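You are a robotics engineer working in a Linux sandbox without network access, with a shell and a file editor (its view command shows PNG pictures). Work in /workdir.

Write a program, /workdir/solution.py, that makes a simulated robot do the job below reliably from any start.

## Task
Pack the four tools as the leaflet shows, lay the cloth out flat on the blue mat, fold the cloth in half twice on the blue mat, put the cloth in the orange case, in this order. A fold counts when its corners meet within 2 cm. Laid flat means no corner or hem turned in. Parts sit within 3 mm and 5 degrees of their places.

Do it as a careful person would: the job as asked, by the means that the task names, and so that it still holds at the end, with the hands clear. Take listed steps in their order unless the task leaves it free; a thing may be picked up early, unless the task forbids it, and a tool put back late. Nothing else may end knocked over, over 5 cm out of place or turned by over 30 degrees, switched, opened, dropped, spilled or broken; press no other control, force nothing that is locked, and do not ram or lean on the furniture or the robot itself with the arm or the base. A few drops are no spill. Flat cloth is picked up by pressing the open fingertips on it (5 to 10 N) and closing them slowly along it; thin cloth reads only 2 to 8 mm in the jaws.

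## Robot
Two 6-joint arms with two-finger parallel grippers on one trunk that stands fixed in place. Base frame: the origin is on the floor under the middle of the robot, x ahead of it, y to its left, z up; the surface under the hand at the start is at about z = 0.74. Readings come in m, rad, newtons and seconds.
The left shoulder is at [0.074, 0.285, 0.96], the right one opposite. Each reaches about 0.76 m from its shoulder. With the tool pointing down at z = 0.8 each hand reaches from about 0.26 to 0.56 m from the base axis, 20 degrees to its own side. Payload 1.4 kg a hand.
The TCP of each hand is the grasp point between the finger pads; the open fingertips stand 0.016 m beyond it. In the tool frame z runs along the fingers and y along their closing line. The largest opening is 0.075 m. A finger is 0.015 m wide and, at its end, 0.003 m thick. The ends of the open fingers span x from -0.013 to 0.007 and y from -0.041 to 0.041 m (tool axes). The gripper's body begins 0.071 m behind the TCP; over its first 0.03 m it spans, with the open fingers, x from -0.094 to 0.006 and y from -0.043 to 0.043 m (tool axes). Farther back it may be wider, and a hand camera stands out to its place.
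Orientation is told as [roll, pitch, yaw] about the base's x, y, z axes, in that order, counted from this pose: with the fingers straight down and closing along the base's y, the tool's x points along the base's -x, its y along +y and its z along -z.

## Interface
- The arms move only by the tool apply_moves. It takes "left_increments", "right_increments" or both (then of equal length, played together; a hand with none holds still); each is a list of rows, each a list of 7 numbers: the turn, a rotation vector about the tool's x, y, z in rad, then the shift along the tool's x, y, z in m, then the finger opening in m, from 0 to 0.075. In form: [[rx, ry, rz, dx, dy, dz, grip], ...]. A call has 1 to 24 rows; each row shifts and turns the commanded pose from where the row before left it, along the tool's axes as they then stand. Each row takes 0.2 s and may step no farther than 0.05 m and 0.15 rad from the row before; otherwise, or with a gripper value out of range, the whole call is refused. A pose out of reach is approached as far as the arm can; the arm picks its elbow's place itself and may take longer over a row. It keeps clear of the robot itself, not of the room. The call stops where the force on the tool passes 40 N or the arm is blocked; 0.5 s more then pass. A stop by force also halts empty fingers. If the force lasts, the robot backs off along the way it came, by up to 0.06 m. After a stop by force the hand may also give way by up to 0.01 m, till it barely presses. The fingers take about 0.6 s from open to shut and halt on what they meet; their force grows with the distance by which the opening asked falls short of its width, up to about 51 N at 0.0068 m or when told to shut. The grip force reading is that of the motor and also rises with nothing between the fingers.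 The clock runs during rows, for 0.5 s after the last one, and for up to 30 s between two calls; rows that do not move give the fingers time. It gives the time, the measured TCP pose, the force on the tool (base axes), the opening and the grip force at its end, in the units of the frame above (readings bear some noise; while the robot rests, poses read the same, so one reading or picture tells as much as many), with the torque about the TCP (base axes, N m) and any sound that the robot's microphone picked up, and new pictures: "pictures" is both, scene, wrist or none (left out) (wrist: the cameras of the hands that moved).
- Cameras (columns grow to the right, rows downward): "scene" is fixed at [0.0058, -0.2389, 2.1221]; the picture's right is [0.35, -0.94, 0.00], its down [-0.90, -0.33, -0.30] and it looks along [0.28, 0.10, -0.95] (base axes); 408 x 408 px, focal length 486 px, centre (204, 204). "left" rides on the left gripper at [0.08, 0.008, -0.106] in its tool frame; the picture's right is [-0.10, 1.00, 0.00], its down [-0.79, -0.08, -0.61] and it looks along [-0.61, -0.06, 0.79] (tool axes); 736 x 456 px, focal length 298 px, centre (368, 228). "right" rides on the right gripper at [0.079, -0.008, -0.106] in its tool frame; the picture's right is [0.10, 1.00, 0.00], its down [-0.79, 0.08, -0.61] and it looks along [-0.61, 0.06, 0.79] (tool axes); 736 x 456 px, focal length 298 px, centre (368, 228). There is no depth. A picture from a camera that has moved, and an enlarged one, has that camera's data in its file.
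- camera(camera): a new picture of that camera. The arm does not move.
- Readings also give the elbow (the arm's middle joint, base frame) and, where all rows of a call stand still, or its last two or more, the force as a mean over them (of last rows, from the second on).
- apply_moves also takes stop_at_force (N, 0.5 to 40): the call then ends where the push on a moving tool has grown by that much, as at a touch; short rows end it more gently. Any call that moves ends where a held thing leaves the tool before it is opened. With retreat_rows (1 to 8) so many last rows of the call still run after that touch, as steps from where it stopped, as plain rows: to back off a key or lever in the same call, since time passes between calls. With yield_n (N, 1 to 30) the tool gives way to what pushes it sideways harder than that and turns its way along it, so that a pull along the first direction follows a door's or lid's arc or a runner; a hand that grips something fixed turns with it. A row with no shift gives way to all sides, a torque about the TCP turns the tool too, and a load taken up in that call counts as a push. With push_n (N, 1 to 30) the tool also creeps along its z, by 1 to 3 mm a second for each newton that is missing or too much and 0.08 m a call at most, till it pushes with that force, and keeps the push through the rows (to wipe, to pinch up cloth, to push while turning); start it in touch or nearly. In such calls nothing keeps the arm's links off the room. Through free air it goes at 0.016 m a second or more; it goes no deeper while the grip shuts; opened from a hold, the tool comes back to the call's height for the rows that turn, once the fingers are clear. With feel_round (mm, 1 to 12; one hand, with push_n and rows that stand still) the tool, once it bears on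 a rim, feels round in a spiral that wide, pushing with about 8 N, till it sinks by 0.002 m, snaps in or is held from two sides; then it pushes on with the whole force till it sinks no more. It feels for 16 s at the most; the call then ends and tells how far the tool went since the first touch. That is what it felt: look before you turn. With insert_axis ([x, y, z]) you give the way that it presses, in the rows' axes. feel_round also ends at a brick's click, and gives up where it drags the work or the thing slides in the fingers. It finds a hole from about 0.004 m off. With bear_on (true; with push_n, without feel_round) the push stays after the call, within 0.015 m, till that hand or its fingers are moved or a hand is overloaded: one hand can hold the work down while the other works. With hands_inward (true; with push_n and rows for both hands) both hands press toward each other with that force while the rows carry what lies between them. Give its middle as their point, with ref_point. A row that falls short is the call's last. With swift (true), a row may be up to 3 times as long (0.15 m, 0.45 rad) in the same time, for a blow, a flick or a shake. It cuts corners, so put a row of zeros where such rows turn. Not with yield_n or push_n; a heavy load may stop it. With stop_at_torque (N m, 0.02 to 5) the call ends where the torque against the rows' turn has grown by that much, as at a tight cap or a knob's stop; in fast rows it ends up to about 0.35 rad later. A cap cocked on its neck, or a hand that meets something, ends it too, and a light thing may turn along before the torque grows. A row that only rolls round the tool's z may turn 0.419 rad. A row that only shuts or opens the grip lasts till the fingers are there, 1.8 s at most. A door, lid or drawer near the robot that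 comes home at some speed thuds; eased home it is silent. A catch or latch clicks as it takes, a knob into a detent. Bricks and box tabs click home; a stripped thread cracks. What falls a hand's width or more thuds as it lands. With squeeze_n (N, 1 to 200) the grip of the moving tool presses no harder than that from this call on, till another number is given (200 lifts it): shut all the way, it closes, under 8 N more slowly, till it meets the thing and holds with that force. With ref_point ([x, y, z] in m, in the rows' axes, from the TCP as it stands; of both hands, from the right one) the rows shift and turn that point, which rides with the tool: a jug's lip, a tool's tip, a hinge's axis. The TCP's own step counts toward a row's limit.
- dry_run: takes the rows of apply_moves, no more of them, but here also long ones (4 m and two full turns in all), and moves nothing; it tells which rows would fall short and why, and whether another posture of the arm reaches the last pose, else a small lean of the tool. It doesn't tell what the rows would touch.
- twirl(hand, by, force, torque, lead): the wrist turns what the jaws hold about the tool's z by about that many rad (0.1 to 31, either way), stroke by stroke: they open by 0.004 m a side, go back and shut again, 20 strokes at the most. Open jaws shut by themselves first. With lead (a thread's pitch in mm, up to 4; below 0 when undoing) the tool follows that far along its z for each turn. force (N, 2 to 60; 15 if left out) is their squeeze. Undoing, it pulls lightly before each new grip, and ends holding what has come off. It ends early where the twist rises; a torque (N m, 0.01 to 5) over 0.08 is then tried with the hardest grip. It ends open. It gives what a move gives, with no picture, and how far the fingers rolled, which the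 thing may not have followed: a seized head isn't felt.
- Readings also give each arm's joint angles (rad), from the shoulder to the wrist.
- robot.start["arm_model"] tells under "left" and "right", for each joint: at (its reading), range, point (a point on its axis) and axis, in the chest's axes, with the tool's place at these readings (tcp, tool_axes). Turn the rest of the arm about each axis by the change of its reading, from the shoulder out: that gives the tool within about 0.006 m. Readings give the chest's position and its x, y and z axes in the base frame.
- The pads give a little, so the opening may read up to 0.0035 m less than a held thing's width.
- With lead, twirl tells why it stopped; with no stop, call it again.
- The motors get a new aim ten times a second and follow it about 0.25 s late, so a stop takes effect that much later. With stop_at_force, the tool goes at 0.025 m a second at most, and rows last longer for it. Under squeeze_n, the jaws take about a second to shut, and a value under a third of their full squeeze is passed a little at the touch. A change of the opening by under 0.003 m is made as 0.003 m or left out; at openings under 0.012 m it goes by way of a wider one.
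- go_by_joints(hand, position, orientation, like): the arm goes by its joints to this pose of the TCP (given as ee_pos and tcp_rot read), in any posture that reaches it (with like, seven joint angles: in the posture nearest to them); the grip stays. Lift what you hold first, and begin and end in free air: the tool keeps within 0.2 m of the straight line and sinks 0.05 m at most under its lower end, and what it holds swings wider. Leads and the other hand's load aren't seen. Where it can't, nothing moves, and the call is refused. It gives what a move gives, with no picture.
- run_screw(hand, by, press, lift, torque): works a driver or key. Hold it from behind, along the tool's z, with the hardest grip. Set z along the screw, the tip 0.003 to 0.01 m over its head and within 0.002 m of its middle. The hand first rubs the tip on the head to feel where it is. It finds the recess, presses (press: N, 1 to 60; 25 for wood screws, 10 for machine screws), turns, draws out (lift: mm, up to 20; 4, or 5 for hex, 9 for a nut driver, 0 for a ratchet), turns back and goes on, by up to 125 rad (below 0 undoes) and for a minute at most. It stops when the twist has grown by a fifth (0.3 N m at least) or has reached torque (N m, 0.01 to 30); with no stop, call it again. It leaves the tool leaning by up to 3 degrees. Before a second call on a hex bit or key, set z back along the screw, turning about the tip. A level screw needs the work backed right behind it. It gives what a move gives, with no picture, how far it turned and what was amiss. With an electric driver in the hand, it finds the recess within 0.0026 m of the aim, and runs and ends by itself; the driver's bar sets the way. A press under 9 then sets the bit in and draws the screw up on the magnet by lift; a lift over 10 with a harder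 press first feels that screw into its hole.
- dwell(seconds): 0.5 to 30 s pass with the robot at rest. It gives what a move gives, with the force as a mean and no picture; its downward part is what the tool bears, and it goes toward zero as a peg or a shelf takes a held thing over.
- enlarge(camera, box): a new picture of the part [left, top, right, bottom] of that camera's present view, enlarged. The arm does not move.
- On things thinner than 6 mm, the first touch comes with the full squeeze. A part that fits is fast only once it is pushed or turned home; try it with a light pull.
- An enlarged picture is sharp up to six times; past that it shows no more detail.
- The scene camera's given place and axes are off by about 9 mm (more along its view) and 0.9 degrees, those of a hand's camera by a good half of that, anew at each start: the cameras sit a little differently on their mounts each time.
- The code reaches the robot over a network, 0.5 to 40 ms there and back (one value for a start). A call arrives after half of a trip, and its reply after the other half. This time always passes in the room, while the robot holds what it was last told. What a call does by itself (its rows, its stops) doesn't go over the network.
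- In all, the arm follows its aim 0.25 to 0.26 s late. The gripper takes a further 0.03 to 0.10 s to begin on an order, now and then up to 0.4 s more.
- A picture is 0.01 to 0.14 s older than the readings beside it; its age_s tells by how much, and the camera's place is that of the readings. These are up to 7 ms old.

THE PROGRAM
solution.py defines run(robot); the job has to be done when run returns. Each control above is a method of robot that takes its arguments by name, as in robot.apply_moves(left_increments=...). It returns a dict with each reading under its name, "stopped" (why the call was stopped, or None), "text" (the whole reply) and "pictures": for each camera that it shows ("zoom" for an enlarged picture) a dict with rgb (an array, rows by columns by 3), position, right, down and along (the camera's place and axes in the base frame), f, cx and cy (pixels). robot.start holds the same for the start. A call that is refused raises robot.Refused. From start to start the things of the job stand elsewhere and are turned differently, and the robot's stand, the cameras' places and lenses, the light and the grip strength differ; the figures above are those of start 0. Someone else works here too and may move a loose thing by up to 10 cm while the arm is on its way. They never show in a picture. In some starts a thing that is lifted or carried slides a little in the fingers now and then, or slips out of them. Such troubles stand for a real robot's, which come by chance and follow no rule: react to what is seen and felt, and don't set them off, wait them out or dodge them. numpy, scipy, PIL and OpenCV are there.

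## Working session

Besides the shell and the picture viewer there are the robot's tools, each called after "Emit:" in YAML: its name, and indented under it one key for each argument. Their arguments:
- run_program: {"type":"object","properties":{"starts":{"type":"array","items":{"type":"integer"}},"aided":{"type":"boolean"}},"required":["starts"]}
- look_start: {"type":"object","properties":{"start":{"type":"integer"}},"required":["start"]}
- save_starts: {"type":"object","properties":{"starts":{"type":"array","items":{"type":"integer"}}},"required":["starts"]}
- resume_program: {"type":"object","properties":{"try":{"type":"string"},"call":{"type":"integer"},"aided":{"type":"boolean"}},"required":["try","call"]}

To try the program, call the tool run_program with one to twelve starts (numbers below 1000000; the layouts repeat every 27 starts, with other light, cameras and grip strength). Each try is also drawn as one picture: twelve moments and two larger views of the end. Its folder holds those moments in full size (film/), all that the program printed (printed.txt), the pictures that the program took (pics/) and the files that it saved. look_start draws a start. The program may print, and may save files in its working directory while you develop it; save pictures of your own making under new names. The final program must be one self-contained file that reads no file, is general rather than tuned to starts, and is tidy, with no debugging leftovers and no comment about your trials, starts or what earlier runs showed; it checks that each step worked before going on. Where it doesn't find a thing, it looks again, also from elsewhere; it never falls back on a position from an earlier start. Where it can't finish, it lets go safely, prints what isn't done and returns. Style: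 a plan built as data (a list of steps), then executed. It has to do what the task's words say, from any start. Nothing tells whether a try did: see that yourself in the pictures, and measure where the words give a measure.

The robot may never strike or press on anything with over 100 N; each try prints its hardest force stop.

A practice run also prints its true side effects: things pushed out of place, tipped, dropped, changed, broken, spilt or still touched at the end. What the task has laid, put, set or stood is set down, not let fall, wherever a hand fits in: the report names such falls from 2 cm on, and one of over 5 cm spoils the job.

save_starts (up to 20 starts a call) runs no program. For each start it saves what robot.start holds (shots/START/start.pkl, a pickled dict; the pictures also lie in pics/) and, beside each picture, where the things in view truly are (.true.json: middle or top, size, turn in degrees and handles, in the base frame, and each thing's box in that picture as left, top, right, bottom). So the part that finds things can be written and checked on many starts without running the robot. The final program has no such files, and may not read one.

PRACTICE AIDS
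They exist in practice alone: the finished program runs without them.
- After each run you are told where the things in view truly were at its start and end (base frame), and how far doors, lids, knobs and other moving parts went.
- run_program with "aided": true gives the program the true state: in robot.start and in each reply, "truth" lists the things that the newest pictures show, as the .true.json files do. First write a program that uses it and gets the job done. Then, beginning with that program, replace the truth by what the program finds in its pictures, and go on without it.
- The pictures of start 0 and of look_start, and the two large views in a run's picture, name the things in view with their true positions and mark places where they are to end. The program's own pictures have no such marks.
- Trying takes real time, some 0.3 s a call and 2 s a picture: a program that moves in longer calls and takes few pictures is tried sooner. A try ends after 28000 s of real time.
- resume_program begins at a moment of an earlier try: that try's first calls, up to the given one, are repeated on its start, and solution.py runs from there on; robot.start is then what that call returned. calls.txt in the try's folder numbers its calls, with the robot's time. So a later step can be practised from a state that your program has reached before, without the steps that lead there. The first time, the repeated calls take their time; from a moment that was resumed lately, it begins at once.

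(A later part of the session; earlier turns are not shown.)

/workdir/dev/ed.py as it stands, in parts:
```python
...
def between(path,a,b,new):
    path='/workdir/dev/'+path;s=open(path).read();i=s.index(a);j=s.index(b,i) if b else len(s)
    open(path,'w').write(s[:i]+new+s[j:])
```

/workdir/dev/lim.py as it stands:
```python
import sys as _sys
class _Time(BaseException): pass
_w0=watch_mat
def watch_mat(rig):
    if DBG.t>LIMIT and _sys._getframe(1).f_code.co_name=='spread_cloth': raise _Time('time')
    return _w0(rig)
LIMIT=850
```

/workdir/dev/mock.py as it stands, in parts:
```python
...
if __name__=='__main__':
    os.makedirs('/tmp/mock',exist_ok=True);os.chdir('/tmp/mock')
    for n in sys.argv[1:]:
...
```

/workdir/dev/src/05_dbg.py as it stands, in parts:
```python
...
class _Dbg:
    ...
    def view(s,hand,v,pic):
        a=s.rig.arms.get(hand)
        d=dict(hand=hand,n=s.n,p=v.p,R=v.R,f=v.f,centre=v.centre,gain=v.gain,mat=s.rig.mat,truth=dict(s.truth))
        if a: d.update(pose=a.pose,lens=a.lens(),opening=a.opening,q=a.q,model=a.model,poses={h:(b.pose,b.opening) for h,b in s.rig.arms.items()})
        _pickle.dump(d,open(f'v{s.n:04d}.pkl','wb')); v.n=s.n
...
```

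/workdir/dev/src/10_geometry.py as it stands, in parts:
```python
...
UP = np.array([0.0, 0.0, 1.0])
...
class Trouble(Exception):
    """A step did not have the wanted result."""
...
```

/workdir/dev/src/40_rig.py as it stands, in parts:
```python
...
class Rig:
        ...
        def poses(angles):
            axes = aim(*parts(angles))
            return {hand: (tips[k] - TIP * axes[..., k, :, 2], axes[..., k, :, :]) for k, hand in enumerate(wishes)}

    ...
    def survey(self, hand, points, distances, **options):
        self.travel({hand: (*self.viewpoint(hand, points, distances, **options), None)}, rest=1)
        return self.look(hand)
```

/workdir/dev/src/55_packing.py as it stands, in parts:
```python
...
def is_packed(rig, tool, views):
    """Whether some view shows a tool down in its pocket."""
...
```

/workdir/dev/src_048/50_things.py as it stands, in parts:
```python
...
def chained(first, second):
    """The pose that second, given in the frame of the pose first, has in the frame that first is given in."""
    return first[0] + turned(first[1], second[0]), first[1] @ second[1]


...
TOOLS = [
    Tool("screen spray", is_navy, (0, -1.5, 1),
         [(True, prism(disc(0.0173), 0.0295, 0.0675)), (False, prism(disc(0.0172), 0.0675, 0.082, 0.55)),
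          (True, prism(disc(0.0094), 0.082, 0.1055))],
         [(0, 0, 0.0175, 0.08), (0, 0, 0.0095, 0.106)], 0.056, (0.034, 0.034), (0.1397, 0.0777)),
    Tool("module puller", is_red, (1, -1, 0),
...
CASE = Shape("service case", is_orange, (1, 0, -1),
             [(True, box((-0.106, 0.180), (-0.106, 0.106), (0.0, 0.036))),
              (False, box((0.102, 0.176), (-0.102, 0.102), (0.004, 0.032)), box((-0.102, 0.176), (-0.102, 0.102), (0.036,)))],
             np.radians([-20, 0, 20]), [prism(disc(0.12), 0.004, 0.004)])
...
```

```bash
cd /workdir/dev && cat src/55_packing.py; cat src/40_rig.py
```

```text
# --------------------------------------------------------- packing the tools

APPROACH, CLEARANCE = 0.075, 0.009
CLOSE_UP = np.diag([0.006, 0.006, 0.002, 0.006, 0.006, 0.1])
# Ways to grip a tool: the fingers' tilt from its axis, and how far short of it the TCP stays.
TILTS, SHORTS = box(np.radians(np.arange(-60, 71, 5)), (0.0, 0.007, 0.013), (0,)).T[:2]


def crampedness(rig, tool, hand_poses, opening, rises):
    """How much the right hand lacks room at each of many poses, on the way there and at some rises above them."""
    arm, (p, R) = rig.arms["right"], hand_poses
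    steps = np.array([p - back * R[..., 2] for back in (APPROACH, APPROACH / 2)] + [p + rise * UP for rise in rises])
    postures = arm.joints_for(steps, R)
    tips = box((-0.007, 0.007), (-opening / 2, opening / 2), (TIP,))
    low = np.minimum(carried(HAND_CORNERS, p, R)[..., 2].min(-1) - 0.008, carried(tips, p, R)[..., 2].min(-1))
    lack, possible = np.full(p.shape[:-1], 9.0), (joint_room(postures).min(0) > 0) & (low > TABLE_Z)
    if possible.any():
        lack[possible] = rig.lack({"right": postures[:, possible]}, opening, [tool.name], 0.018, 0.15).max(0)
    return 3 * lack ** 2 + 14 * lack ** 4 + 0.1 * wrap(bearing(-R[..., 0]) - bearing(p - shoulder("right"))) ** 2


def plan_seating(rig, tool, grips, seat, width):
    """For each grip, a pose of the hand in the tool's frame: the best axes for the tool at its seat, and their cost."""
    axes = seat[1] @ rot_z(np.arange(0, 2 * np.pi, np.pi / 12 if tool.round else np.pi))
    costs = crampedness(rig, tool, chained((seat[0], axes[:, None]), grips), width + 0.014, (0.0, 0.04))
    return axes[costs.argmin(0)], costs.min(0)


def plan_grip(rig, tool, pose, seat):
    """A grip that has room both at a pose of the tool and at a seat: its cost, the grip, and the width held."""
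    choices = []
    for heading in np.arange(0, 2 * np.pi, np.pi / 12 if tool.round else np.pi / 2):
        width, axes = tool.widths[int(abs(np.cos(heading)) > 0.5)], aim(heading, TILTS)
        grips = tool.height * UP - SHORTS[:, None] * axes[..., 2], axes
        if not (tool.round and choices):
            seating = plan_seating(rig, tool, grips, seat, width)[1]
        costs = (crampedness(rig, tool, chained(pose, grips), min(width + 2 * CLEARANCE, OPEN), (0.0, 0.045))
                 + seating + 0.5 * TILTS ** 2 + 120 * SHORTS + 10 * width + 20 * abs(pose[1][2] @ axes[0, :, 1]))
        choices.append((costs.min(), tuple(part[costs.argmin()] for part in grips), width))
    return min(choices, key=lambda choice: choice[0])


def stands_on_mat(rig, tool):
    """Poses on the mat at which a tool can be set down for a while."""
    return [standing(rig.mat[:2] + spot, yaw, MAT_Z) for spot in ((0.0, -0.09), (0.1, -0.09), (0.06, 0.03)) for yaw in tool.yaws]


def plan_move(rig, tool, aside=False):
    """The cost of moving a tool, a grip, its width, and a stand on the mat unless it goes straight into its pocket."""
    pose, pocket = rig.poses[tool.name], chained(rig.poses[CASE.name], tool.pocket)
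    plans = [(*plan_grip(rig, tool, pose, pocket), None)] if is_upright(pose) and not aside else []
    for stand in stands_on_mat(rig, tool) if not plans or plans[0][0] > 2.2 else ():
        cost, grip, width = plan_grip(rig, tool, pose, stand)
        if cost < min([plan[0] for plan in plans], default=np.inf):
            plans.append((cost + 0.5 * plan_grip(rig, tool, stand, pocket)[0] + 0.2, grip, width, stand))
    return min(plans, key=lambda plan: plan[0])


def next_move(rig, tool):
    """The tool to move, which may be one that stands in the wanted one's way, with its grip, width and stand."""
    cost, *plan = plan_move(rig, tool)
    move = tool, *plan
    for other in TOOLS[TOOLS.index(tool) + 1:]:
        if cost > 3.0 and norm(rig.poses[other.name][0] - rig.poses[tool.name][0]) < 0.22:
            cleared = copy.copy(rig)
            cleared.blocks = {name: blocks for name, blocks in rig.blocks.items() if name != other.name}
            eased = plan_move(cleared, tool)[0]
            if eased < cost - 0.8:
                effort, *plan = plan_move(rig, other, aside=True)
                if effort < cost - 0.8:
                    cost, move = max(eased, effort), (other, *plan)
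    DBG.log("grip", move[0].name, round(cost, 2), np.round(np.degrees(attitude(rig.poses[move[0].name][1] @ move[1][1])[:2])), move[2], move[3] is not None, round(norm(move[1][0] - move[0].height * UP), 3))  #dbg
    if cost > 24:
        raise Trouble("there is no room to grip the %s" % tool.name)
    return move


class Hold:
    """The right hand's hold on a tool: the width held, and the tool's pose in the hand's frame."""

    def __init__(self, rig, tool, width, pose):
        self.rig, self.arm, self.tool, self.width = rig, rig.arms["right"], tool, width
        self.note(pose)

    def note(self, pose):
        self.rig.poses[self.tool.name], self.inside = pose, chained(inverted(self.arm.pose), pose)
        self.arm.load = carried(self.tool.points, *self.inside)

    @property
    def pose(self):
        return chained(self.arm.pose, self.inside)

    def feel(self):
        self.note(self.pose)
        if not self.arm.holding:
            raise Trouble("the %s slipped out of the fingers" % self.tool.name)

    def check(self):
        """Make sure that the tool is still held, and see whether it has slid down between the fingers."""
        self.feel()
        views, (p, R) = [view_of(self.rig, self.rig.look("right", learn=False), self.tool)], self.pose
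        slides = np.arange(0, 0.04, 0.002)
        scores = [self.tool.match(views, (p - slide * UP, R))[0] for slide in slides]
        DBG.log("held", round(scores[0], 2), round(max(scores), 2), slides[np.argmax(scores)], self.arm.opening, DBG.off(self.tool.name, self.pose), DBG.rel(self.tool.name))  #dbg
        if max(scores) > scores[0] + 0.1:
            self.note((p - slides[np.argmax(scores)] * UP, R))
        DBG.shape(views[0], self.tool, self.pose)  #dbg

    def hand_for(self, pose, height):
        """The hand's pose that has the tool at some height over a pose."""
        return chained((pose[0] + height * UP, pose[1]), inverted(self.inside))

    def bring(self, seats, height):
        """Carry the tool to some height over the one of some seats at which the hand has most room. Gives its pose there."""
        grip = [part[None] for part in inverted(self.inside)]
        plans = [(seat[0], *plan_seating(self.rig, self.tool, grip, seat, self.width)) for seat in seats]
        p, (R,), _ = min(plans, key=lambda plan: plan[2][0])
        self.rig.travel({"right": (*self.hand_for((p, R), height), None)}, rest=1)
        self.check()
        return p, R

    def release(self, floor):
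        """Lower the tool till it stands on a floor, open the hand and draw it back along its fingers."""
        for count in range(3):
            height = self.pose[0][2] - floor
            self.rig.nudge("right", -(max(height, 0) + 0.004) * UP, rows=4 + int(abs(height) / 0.03))
            DBG.log("sunk", round(self.pose[0][2] - floor, 4), DBG.rel(self.tool.name))  #dbg
            if self.pose[0][2] - floor < 0.0025 or (count and self.pose[0][2] - floor > height - 0.002):
                break
        note_tool(self.rig, self.tool, standing(self.pose[0], bearing(self.pose[1][:, 0])))
        self.arm.load = None
        self.rig.set_grip("right", min(self.width + 0.014, OPEN), rest=1)
        self.rig.nudge("right", -APPROACH * self.arm.reading[1][:, 2], rows=5)


def close_in(rig, tool, grip, width):
    """Bring the open fingers around a tool by sight and shut them. Gives the pose at which the tool was seen."""
    arm = rig.arms["right"]
    for back in (APPROACH / 2, 0.0):
        views = [view_of(rig, rig.look("right", learn=False), tool)]
        pose = tool.fit(views, rig.poses[tool.name], CLOSE_UP)
        DBG.log("seen", np.round(tool.match(views, pose), 2), DBG.off(tool.name, pose))  #dbg
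        DBG.shape(views[0], tool, pose)  #dbg
        if tool.match(views, pose)[0] < 0.5 or norm(pose[0] - rig.poses[tool.name][0]) > 0.015:
            raise Trouble("the %s has been moved" % tool.name)
        note_tool(rig, tool, pose)
        p, R = chained(pose, grip)
        rig.nudge("right", p - back * R[:, 2] - arm.pose[0], rows=3)
        if norm(p - back * R[:, 2] - arm.pose[0]) > 0.016:
            raise Trouble("the hand is held up on its way to the %s" % tool.name)
        rig.settle({"right": (p - back * R[:, 2], R)}, 0.002, 3)
    rig.set_grip("right", 0.0, rest=1)
    DBG.log("gripped", arm.opening, np.round((arm.pose[0] - p) * 1000, 1))  #dbg
    if not -0.005 < arm.opening - width < 0.004:
        raise Trouble("the %s is not between the fingers" % tool.name)
    return pose


def take_tool(rig, tool, grip, width):
    """Grip a tool and lift it."""
    arm, opening = rig.arms["right"], min(width + 2 * CLEARANCE, OPEN)
    p, R = chained(rig.poses[tool.name], grip)
    start = p - APPROACH * R[:, 2]
    rig.travel({"right": (start, R, opening)}, rest=1)
    try:
        pose = close_in(rig, tool, grip, width)
    except Trouble:
        rig.set_grip("right", opening, rest=1)
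        rig.go("right", start, R, step=0.02)
        raise
    R = pose[1] @ grip[1]
    middle, turn = pose[0] + tool.height * pose[1][:, 2], exp_rot(np.cross(R[:, 1], arm.pose[1][:, 1]))
    middle += R[:, 1] * ((arm.pose[0] - middle) @ R[:, 1])
    hold = Hold(rig, tool, width, (middle - tool.height * turn @ pose[1][:, 2], turn @ pose[1]))
    del rig.blocks[tool.name]
    rig.nudge("right", 0.05 * UP, rows=3)
    return hold


def stand_tool(rig, hold, stands):
    """Set a held tool down on the mat."""
    stand = hold.bring(stands, 0.04)
    rig.go("right", *hold.hand_for(stand, 0.016), step=0.015)
    rig.settle({"right": hold.hand_for(stand, 0.008)}, 0.002, 3)
    hold.feel()
    hold.release(MAT_Z)


def set_aside(rig, hold):
    """After a mishap, stand a tool that is still held on the mat, or else right below the hand."""
    try:
        hold.feel()
        stand_tool(rig, hold, stands_on_mat(rig, hold.tool))
    except Trouble:
        hold.feel()
        hold.release(MAT_Z)


def seat_tool(rig, hold):
    """Bring a held tool over its pocket and lower it to the case's floor; if it lands on the foam, try beside that."""
    depth = FOAM_Z - FLOOR_Z
    seat = hold.bring([chained(rig.poses[CASE.name], hold.tool.pocket)], depth + 0.03)
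    for miss in 0.0035 * np.array([[0, 0, 0], [-1, 0, 0], [1, 0, 0], [0, 1, 0], [0, -1, 0]]):
        p, R = hold.hand_for(seat, depth + 0.005)
        rig.settle({"right": (p + miss, R)}, 0.0007, 7)
        DBG.log("over", DBG.off(hold.tool.name, hold.pose), DBG.rel(hold.tool.name)); rig.look("right", learn=False)  #dbg
        for push in (0.016, 0.008):
            hold.feel()
            rig.nudge("right", -push * UP, rows=4)
            DBG.log("dipped", round(hold.pose[0][2] - seat[0][2], 4), DBG.rel(hold.tool.name))  #dbg
            if hold.pose[0][2] - seat[0][2] < depth - 0.0055:
                return hold.release(seat[0][2])
        rig.nudge("right", 0.03 * UP, rows=3)
        hold.check()
    raise Trouble("the %s does not go into its pocket" % hold.tool.name)


def is_packed(rig, tool, views):
    """Whether some view shows a tool down in its pocket."""
    seat = chained(rig.poses[CASE.name], tool.pocket)
    for view in views:
        view = view_of(rig, view, tool, FOAM_Z, seat)
        p, R = pose = tool.fit([view], seat, np.diag([0.0015, 0.0015, 0.004, 0.02, 0.02, 0.02]))
        DBG.log("packed", np.round(tool.match([view], pose), 2), np.round((p - seat[0]) * 1000, 1), np.round(np.degrees(log_rot(R @ seat[1].T)), 1), DBG.rel(tool.name))  #dbg
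        DBG.shape(view, tool, pose)  #dbg
        if tool.match([view], pose)[0] > 0.6 and norm(p - seat[0]) < 0.01 and norm(log_rot(R @ seat[1].T)) < 0.1:
            rig.packed.add(tool.name)
            note_tool(rig, tool, seat)
            return True
    return False


def move_tool(rig, wanted):
    """Take a tool to its pocket, by way of the mat if it needs another grip. After a mishap, set it down there."""
    for _ in range(5):
        tool, grip, width, stand = next_move(rig, wanted)
        hold = take_tool(rig, tool, grip, width)
        try:
            hold.check()
            if stand is None:
                return seat_tool(rig, hold)
            stand_tool(rig, hold, [stand])
        except Trouble as trouble:
            DBG.log("TROUBLE", trouble, where(trouble)); print("T", trouble)  #dbg
            set_aside(rig, hold)
            raise


def pack_tool(rig, tool):
    """Set a tool into its pocket; whenever that fails, look afresh at the case and the tools."""
    for attempt in range(6):
        try:
            if attempt:
                if is_packed(rig, tool, find_case(rig)):
                    return
                find_tools(rig)
            move_tool(rig, tool)
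            if is_packed(rig, tool, [rig.look("right", learn=False)]):
                return
        except Trouble as trouble:
            DBG.log("TROUBLE", trouble, where(trouble)); print("T", trouble)  #dbg
            rig.arms["right"].load = None
    raise Trouble("the %s could not be packed" % tool.name)


# ------------------------------------------------------------------ motion

FINGERTIP_WINDOW = [245, 120, 491, 272]


class Rig:
    """Moves and looks in true coordinates."""

    def __init__(self, robot):
        self.robot = robot
        self.arms = {hand: Arm(hand, robot.start) for hand in SIDE}
        self.mat = None
        self.poses, self.blocks, self.packed, self.sheet = {}, {}, set(), None
        self.jammed = self.bumped = False
        DBG.start(self)  #dbg

    def call(self, control, **arguments):
        try:
            return getattr(self.robot, control)(**arguments)
        except self.robot.Refused as refusal:
            raise Trouble("the robot refused a call (%s)" % refusal)

    def take_in(self, reply):
        for arm in self.arms.values():
            arm.read(reply)

    def play(self, tracks, **options):
        """One call of rows that lead through tracks; tell whether all of them ran."""
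        ways = {hand: [(*self.arms[hand].command, self.arms[hand].grip)] + track for hand, track in tracks.items()}
        rows = {hand + "_increments": [np.r_[log_rot(R0.T @ R), R0.T @ (p - p0), np.clip(grip, 0, OPEN)].round(7).tolist()
                                       for (p0, R0, _), (p, R, grip) in zip(way, way[1:])] for hand, way in ways.items()}
        reply = self.call("apply_moves", pictures="none", **rows, **options)
        self.take_in(reply)
        shortfalls = {key.split()[0]: str(note) for key, note in reply.items() if "out of reach" in key}
        notes = " ".join([reply["stopped"] or "", *shortfalls.values()])
        last = min(map(int, re.findall(r"row (\d+)", notes)), default=24)
        for hand, way in ways.items():
            arm = self.arms[hand]
< truncated lines 304-364 >
...es=4):
        """Correct the commands till the hands truly rest at their poses."""
        for _ in range(tries):
            tracks = {}
            for hand, (p, R) in poses.items():
                arm = self.arms[hand]
                shift, turn = p - arm.pose[0], log_rot(R @ arm.pose[1].T)
                DBG.log("settle", hand, np.round(shift * 1000, 1), np.round(np.degrees(turn), 1))  #dbg
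                if norm(shift) > within or norm(turn) > 20 * within:
                    share = min(0.9, 0.03 / (norm(shift) + 1e-9), 0.1 / (norm(turn) + 1e-9))
                    tracks[hand] = [(arm.command[0] + share * shift, exp_rot(share * turn) @ arm.command[1], arm.grip)]
            if not tracks:
                break
            self.follow(tracks)

    def look(self, hand, learn=True, closely=False):
        """A picture from a hand's camera, or of the fingertips closely; placed by the arm's model and by the mat."""
        arm = self.arms[hand]
        if closely:
            picture = self.call("enlarge", camera=hand, box=FINGERTIP_WINDOW)["pictures"]["zoom"]
        else:
            picture = self.call("camera", camera=hand)["pictures"][hand]
        view = View(picture, arm.gain)
        view.p, view.R, slopes = arm.camera(arm.q, arm.travel)
        other = self.arms[OTHER[hand]]
        links = [centre + box(*[(-radius, radius)] * 3) * 0.8 for centre, radius in zip(other.balls, BALL_RADII)]
        solids = arm.solids(False) + other.solids(True) + links[len(HAND_BALLS):] + [PLATFORM]
        view.blocked = grown(view.shadow(solids), view.f / 45)
        if learn and not closely and self.mat is not None:
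            before = view.p, view.R  #dbg
            evidence = register(view, self.mat, slopes @ arm.spread @ slopes.T + 2 * VIEW_SPREAD)
            DBG.log("register", hand, evidence is not None, np.round((view.p - before[0]) * 1000, 1), np.round(np.degrees(log_rot(view.R @ before[1].T)), 2))  #dbg
            if evidence:
                arm.learn(view, evidence)
        DBG.view(hand, view, picture)  #dbg
        return view

    def room(self, pose, balls, opening, blocks):
        """The least gap between an arm, in each of many postures, and some blocks."""
        p, R, count, gap = pose[0], pose[1], len(HAND_BALLS), np.ones(len(balls))
        for block in blocks:
            gaps = block.distance(balls[:, :-3]) - BALL_RADII[:-3]
            of_hand = gaps[:, :count].min(1)
            near = of_hand < 0.025 + opening / 2
            of_hand[near] = block.distance(carried(hand_points(round(opening * 1000)), p[near], R[near])).min(1)
            gap = np.min([gap, of_hand, gaps[:, count:].min(1)], 0)
        return gap

    def gaps(self, postures, opening, skip=(), commands=None):
        """For many postures of one arm or both: each arm's room, and the gap between the arms.

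        The robot keeps clear of itself where it reckons its commanded postures to be, so those gaps count too.
        """
        found, balls, count = [], {}, len(HAND_BALLS)
        blocks = BODY + [block for name, some in self.blocks.items() if name not in skip for block in some]
        for hand, arm in self.arms.items():
            pose = arm.true_pose(np.reshape(postures.get(hand, arm.q), (-1, 6)))
            reckoned = forward(hand, np.reshape((commands or postures).get(hand, arm.q), (-1, 6)))
            true, told = balls[hand] = np.array([link_balls(*pose), link_balls(*reckoned)])
            if hand in postures:
                own = np.concatenate([told[:, -6:], reckoned[2][:, :1], reckoned[2][:, :1] - 0.08 * UP], 1)
                found.append(np.min([ball_gap(told[:, :count], own, BALL_RADII[:count, None] + 0.045),
                                     carried(HAND_CORNERS, *pose[:2])[..., 2].min(1) - MAT_Z + 0.008,
                                     self.room(pose, true, opening, blocks), self.room(reckoned, told, opening, BODY)], 0))
                if arm.load is not None and not skip:
                    load = carried(arm.load, *pose[:2])
                    found.append(np.min([block.distance(load) for block in blocks] + [load[..., 2] - TABLE_Z - 0.018], (0, 2)))
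        if not set(skip) & set(SIDE):
            found.append(ball_gap(*balls.values(), BALL_RADII[:, None] + BALL_RADII).min(0))
        return np.stack(found, -1).reshape(next(iter(postures.values())).shape[:-1] + (-1,))

    def lack(self, postures, opening, skip=(), gap=0.018, slack=0.07, commands=None):
        """How much postures lack room or reach: zero if they have plenty, one if they have none to spare."""
        reach = np.stack([joint_room(q) for q in (commands or postures).values()], -1)
        gaps = self.gaps(postures, opening, skip, commands)
        return norm(np.maximum(1 - np.concatenate([gaps / gap, reach / slack], -1), 0))

    def posed(self, wishes, last=None, opening=0.0, **options):
        """Poses for {hand: (fingertips, attitude)} that have room, with attitudes near these and the last ones.

        Gives the poses by hand, and how much they lack room.
        """
        tips, wanted = (np.array(values, float) for values in zip(*wishes.values()))
        last = np.array([attitude((last[hand] if last else self.arms[hand].pose)[1]) for hand in wishes])
        outward = bearing(tips - [shoulder(hand) for hand in wishes])
        last[:, 0] = outward + wrap(last[:, 0] - outward)
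        wanted[:, 0] = np.clip(last[:, 0] + wrap(wanted[:, 0] - last[:, 0]), outward - 1.95, outward + 1.95)

        def poses(angles):
            axes = aim(*parts(angles))
            return {hand: (tips[k] - TIP * axes[..., k, :, 2], axes[..., k, :, :]) for k, hand in enumerate(wishes)}

        def lack(angles):
            return self.lack({hand: self.arms[hand].joints_for(*pose) for hand, pose in poses(angles).items()},
                             opening, **options)

        def cost(angles):
            return ((angles - wanted) ** 2 + 0.5 * (angles - last) ** 2).sum((1, 2)) + 6 * lack(angles) ** 2

        best = minimise(cost, np.linspace(wanted, last, 4), 0.3)
        return poses(best), lack(best)

    def carry(self, stops, grip=None, skip=(), **options):
        """Take hands through stops of {hand: (fingertips, attitude)}, leaning and turning them where room needs it."""
        goals, poses = [], None
        for stop in stops:
            poses, lack = self.posed(stop, poses, max(grip or 0, *(self.arms[hand].grip for hand in stop)), skip=skip)
            if lack > 0.7: DBG.log("tight", round(lack, 2), {h: (np.round(g[0], 3).tolist(), np.round(np.degrees(attitude(g[1]))).tolist(), round(joint_room(self.arms[h].joints_for(*g)), 2)) for h, g in poses.items()}, np.round(self.gaps({h: self.arms[h].joints_for(*g) for h, g in poses.items()}, 0), 3))  #dbg
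            if lack > 1.5:
                raise Trouble("the arms have no room for a move")
            goals.append({hand: (*pose, grip) for hand, pose in poses.items()})
        for _ in range(3):
            if self.trace(goals, **options):
                return
            self.recover()
            away = [sum(norm(p - self.arms[hand].pose[0]) for hand, (p, _, _) in goal.items()) for goal in goals]
            goals = goals[min(int(np.argmin(away)) + 1, len(goals) - 1):]
        raise Trouble("the arms were stopped on their way")

    def shift(self, hands, *steps, **options):
        """Move fingertips to offsets from where they are, keeping the hands' attitudes where there is room."""
        now = {hand: (self.arms[hand].tip, attitude(self.arms[hand].pose[1])) for hand in hands}
        self.carry([{hand: (tip + step, angles) for hand, (tip, angles) in now.items()} for step in steps], **options)

    def viewpoint(self, hand, points, distances, upright=1.0, away_from=(), lowest=0.84, count=4000):
        """A tool pose from which the hand's camera sees points well, from other directions than the given eyes."""
        arm = self.arms[hand]
        points = np.asarray(points, float)
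        middle = points.mean(0)
        lens_p, lens_R = arm.lens()
        draw = np.random.default_rng(len(away_from)).uniform
        heading = bearing(middle - shoulder(hand)) + draw(-1.0, 1.0, count)
        angles = np.c_[heading, -draw(-0.5, 1.2, count), draw(-1.3, 1.3, count) * draw(0, 1, count)]
        axes = Rotation.from_euler("ZYZ", angles).as_matrix() @ DOWN
        camera = View({"rgb": np.zeros((456, 736, 3)), "f": 297.6, "cx": 368, "cy": 228, "position": lens_p,
                       **dict(zip(("right", "down", "along"), lens_R.T))}, 1.0)
        camera.blocked = grown(camera.shadow(finger_solids(arm.grip) + HAND_BODY), 12)
        spot = lens_p + unit(camera.sight(draw((200, 30), (536, 260), (count, 2))) @ lens_R.T) * draw(
            *distances, (count, 1))
        tcp = middle - np.einsum("nij,nj->ni", axes, spot)
        eyes = tcp + axes @ lens_p
        pixels = camera.pixels(np.einsum("nji,nmj->nmi", axes, points - tcp[:, None]))
        seen = camera.free(pixels) & ((pixels > 12) & (pixels < camera.size - 12)).all(-1)
        rays = unit(points - eyes[:, None])
        ledge = (PLATFORM[-1, 2] - eyes[:, None, 2]) / np.minimum(rays[..., 2], -1e-3)
        seen &= (eyes[:, None, 0] + ledge * rays[..., 0] > PLATFORM[-1, 0] + 0.01) | (points[:, 2] > PLATFORM[-1, 2])
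        for centre, radius in zip(self.arms[OTHER[hand]].balls, BALL_RADII):
            depth = np.einsum("nmi,ni->nm", rays, centre - eyes)
            seen &= (norm(centre - eyes)[:, None] ** 2 - depth ** 2 > radius ** 2) | (depth < 0)
        score = (4 * seen.mean(1) + 2 * upright * -rays[..., 2].mean(1) - 0.5 * norm(eyes - middle) / distances[1]
                 - 0.3 * norm(tcp - arm.pose[0]) - 0.1 * np.abs(angles[:, 2]))
        for eye in away_from:
            score += 2 * np.minimum(norm(unit(eyes - middle) - unit(eye - middle)), 0.5)
        postures = arm.joints_for(tcp, axes)
        order = [i for i in np.argsort(-score) if tcp[i, 2] > lowest and eyes[i, 0] > 0.2 and joint_room(postures[i]) > 0.05]
        for first in range(0, len(order), 100):
            some = np.array(order[first:first + 100])
            for i in some[self.gaps({hand: postures[some]}, arm.grip).min(1) > 0.03]:
                DBG.log("viewpoint", hand, np.round(tcp[i], 2), np.round(angles[i], 2), seen[i].mean())  #dbg
                return tcp[i], axes[i]
        raise Trouble("no place to look from")

    def route(self, goals, opening):
        """Postures, by step and hand, that lead through free air to the goals' poses; None if no way is found."""
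        arms = [self.arms[hand] for hand in goals]
        start = np.array([inverse(arm.hand, *arm.command) for arm in arms])
        end = np.array([arm.joints_for(np.asarray(p, float), R) for arm, (p, R, _) in zip(arms, goals.values())])

        def way(detours, count):
            bends = np.maximum(1 - 3 * np.abs(np.linspace(0, 1, count)[:, None] - [1 / 3, 2 / 3]), 0)
            return np.linspace(start, end, count) + np.einsum("ck,...khj->...chj", bends, detours)

        def spare(postures):
            """How far each step is from having too little room, which may be less near a tight start or end."""
            by_hand = dict(zip(goals, np.moveaxis(postures, -2, 0)))
            heights = [self.arms[hand].true_pose(q)[0][..., 2:] - MAT_Z - 0.035 for hand, q in by_hand.items()]
            gaps = np.concatenate([self.gaps(by_hand, opening), joint_room(postures) / 2, *heights], -1)
            run = 0.04 * np.cumsum(np.abs(np.diff(postures, axis=-3, prepend=postures[..., :1, :, :])).max((-1, -2)), -1)
            need = np.minimum(gaps[..., :1, :] + run[..., None], gaps[..., -1:, :] + (run[..., -1:] - run)[..., None])
            return (gaps - np.minimum(need, 0.025) + 0.004).min(-1), gaps.min(-1)

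        def cost(detours):
            postures = way(detours, 22)
            length = norm(np.diff(postures, axis=1) * [1.5, 1.5, 1.5, 1, 1, 0.7]).max(-1).sum(-1)
            return length + 60 * np.maximum(-spare(postures)[0], 0).sum(-1)

        best = np.zeros((2,) + start.shape)
        if spare(way(best, 40))[0].min() < 0:
            lifts = np.array([[inverse(arm.hand, forward(arm.hand, q)[0] + 0.03 * UP, forward(arm.hand, q)[1]) - q
                               for arm, q in zip(arms, postures)] for postures in (start, end)]).clip(-0.2, 0.2)
            waits = np.array([start - end, end - start]) / 3
            seeds = [high * lifts + waits * np.reshape(wait, (2, 1, 1)) for high in (0, 1.5, 3, 5)
                     for wait in itertools.product((0, 1), repeat=2)]
            for spread in (0.15, 0.5):
                best = minimise(cost, seeds + [best], spread, rounds=4, count=40)
                if spare(way(best, 40))[0].min() > -0.006:
                    break
        postures = way(best, 121)
        margin, gaps = spare(postures)
        DBG.log("travel", list(goals), round(np.abs(best).max(), 2), round(margin.min(), 3), round(gaps.min(), 3))  #dbg
        return postures if margin.min() > -0.012 and gaps.min() > min(0.003, gaps[[0, -1]].min() - 0.006) else None

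    def travel(self, goals, rest=0, parking=False):
        """Take hands through free air to their true (position, axes, opening or None), keeping clear of things."""
        grips = {hand: self.arms[hand].grip if grip is None else grip for hand, (_, _, grip) in goals.items()}
        for attempt in range(3):
            self.recover()
            postures = self.route(goals, max(*grips.values(), *(self.arms[hand].grip for hand in goals)))
            if postures is None:
                idle = [hand for hand in SIDE if not self.arms[hand].holding and (len(goals) == 2 or hand not in goals)]
                if attempt >= len(idle) or parking:
                    break
                self.park(idle[attempt])
                continue
            poses = [forward(hand, postures[:, k])[:2] for k, hand in enumerate(goals)]
            picked = [0]
            for i in range(1, len(postures)):
                if i + 1 == len(postures) or any(
                        norm(p[i + 1] - p[picked[-1]]) > 0.046 or norm(log_rot(R[picked[-1]].T @ R[i + 1])) > 0.145
                        for p, R in poses):
                    picked.append(i)
            if self.follow({hand: [(p[i], R[i], grips[hand]) for i in picked[1:]] for hand, (p, R) in zip(goals, poses)},
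                           rest=rest):
                return
            if self.bumped and not self.jammed:
                break
        raise Trouble("no clear way for the %s arm" % " and ".join(goals))

    def park(self, hand):
        y = 0.42 if hand == "left" else -0.3 if self.mat is None else max(self.mat[1] - 0.48, -0.42)
        self.travel({hand: (np.array([0.3, y, 1.0]), aim(0.2 * SIDE[hand], 0.3), None)}, parking=True)

    def survey(self, hand, points, distances, **options):
        self.travel({hand: (*self.viewpoint(hand, points, distances, **options), None)}, rest=1)
        return self.look(hand)
```

```bash
cd /workdir/dev && python - <<'E'
from ed import *
between('src/75_fold.py','\n\n\n\ndef check_tools(rig):',None,'''

def check_tools(rig):
    """Make sure that all tools are still down in their pockets."""
    spots, views = [chained(rig.poses[CASE.name], tool.pocket)[0] + rise * UP for tool in TOOLS for rise in (0, tool.height)], []
    astray = TOOLS
    while astray and len(views) < 3:
        views.append(rig.survey("right", spots, (0.25, 0.45), lowest=0.92, away_from=[view.p for view in views]))
        astray = [tool for tool in astray if not is_packed(rig, tool, views[-1:])]
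    if astray:
        raise Trouble("not in its pocket: " + ", ".join(tool.name for tool in astray))
''')
E
tail -18 src/75_fold.py; python build.py lim.py; (python mock.py 3 | tail -5 | cut -c1-200) & (sleep 1; mkdir -p /tmp/m2; sed 's#/tmp/mock#/tmp/m2#g' mock.py > mock2.py; python mock2.py 19 | tail -5 | cut -c1-200); wait
```

```text
    spots, views = patch_of_table(p[:2] + [0.02, 0.0], 0.11, 0.09), []
    for _ in range(3):
        views.append(rig.survey("right", spots, (0.22, 0.35), upright=2, away_from=[view.p for view in views]))
    sheet = Sheet([view.behind(walls) for view in views], FLOOR_Z + 0.004)
    DBG.log("incase", np.round(np.abs((at(sheet.rim, 0.0) - p) @ R)[:, :2].max(0), 3)); sheet.sides(-left_of(AHEAD))  #dbg
    if np.abs((at(sheet.rim, 0.0) - p) @ R)[:, :2].max() > 0.11 or not 0.21 < sheet.area < 0.32:
        raise Trouble("the cloth does not lie folded in the case")


def check_tools(rig):
    """Make sure that all tools are still down in their pockets."""
    spots, views = [chained(rig.poses[CASE.name], tool.pocket)[0] + rise * UP for tool in TOOLS for rise in (0, tool.height)], []
    astray = TOOLS
    while astray and len(views) < 3:
        views.append(rig.survey("right", spots, (0.25, 0.45), lowest=0.92, away_from=[view.p for view in views]))
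        astray = [tool for tool in astray if not is_packed(rig, tool, views[-1:])]
    if astray:
        raise Trouble("not in its pocket: " + ", ".join(tool.name for tool in astray))
All done.
3 sim 487 cpu 93
All done.
19 sim 484 cpu 93
```

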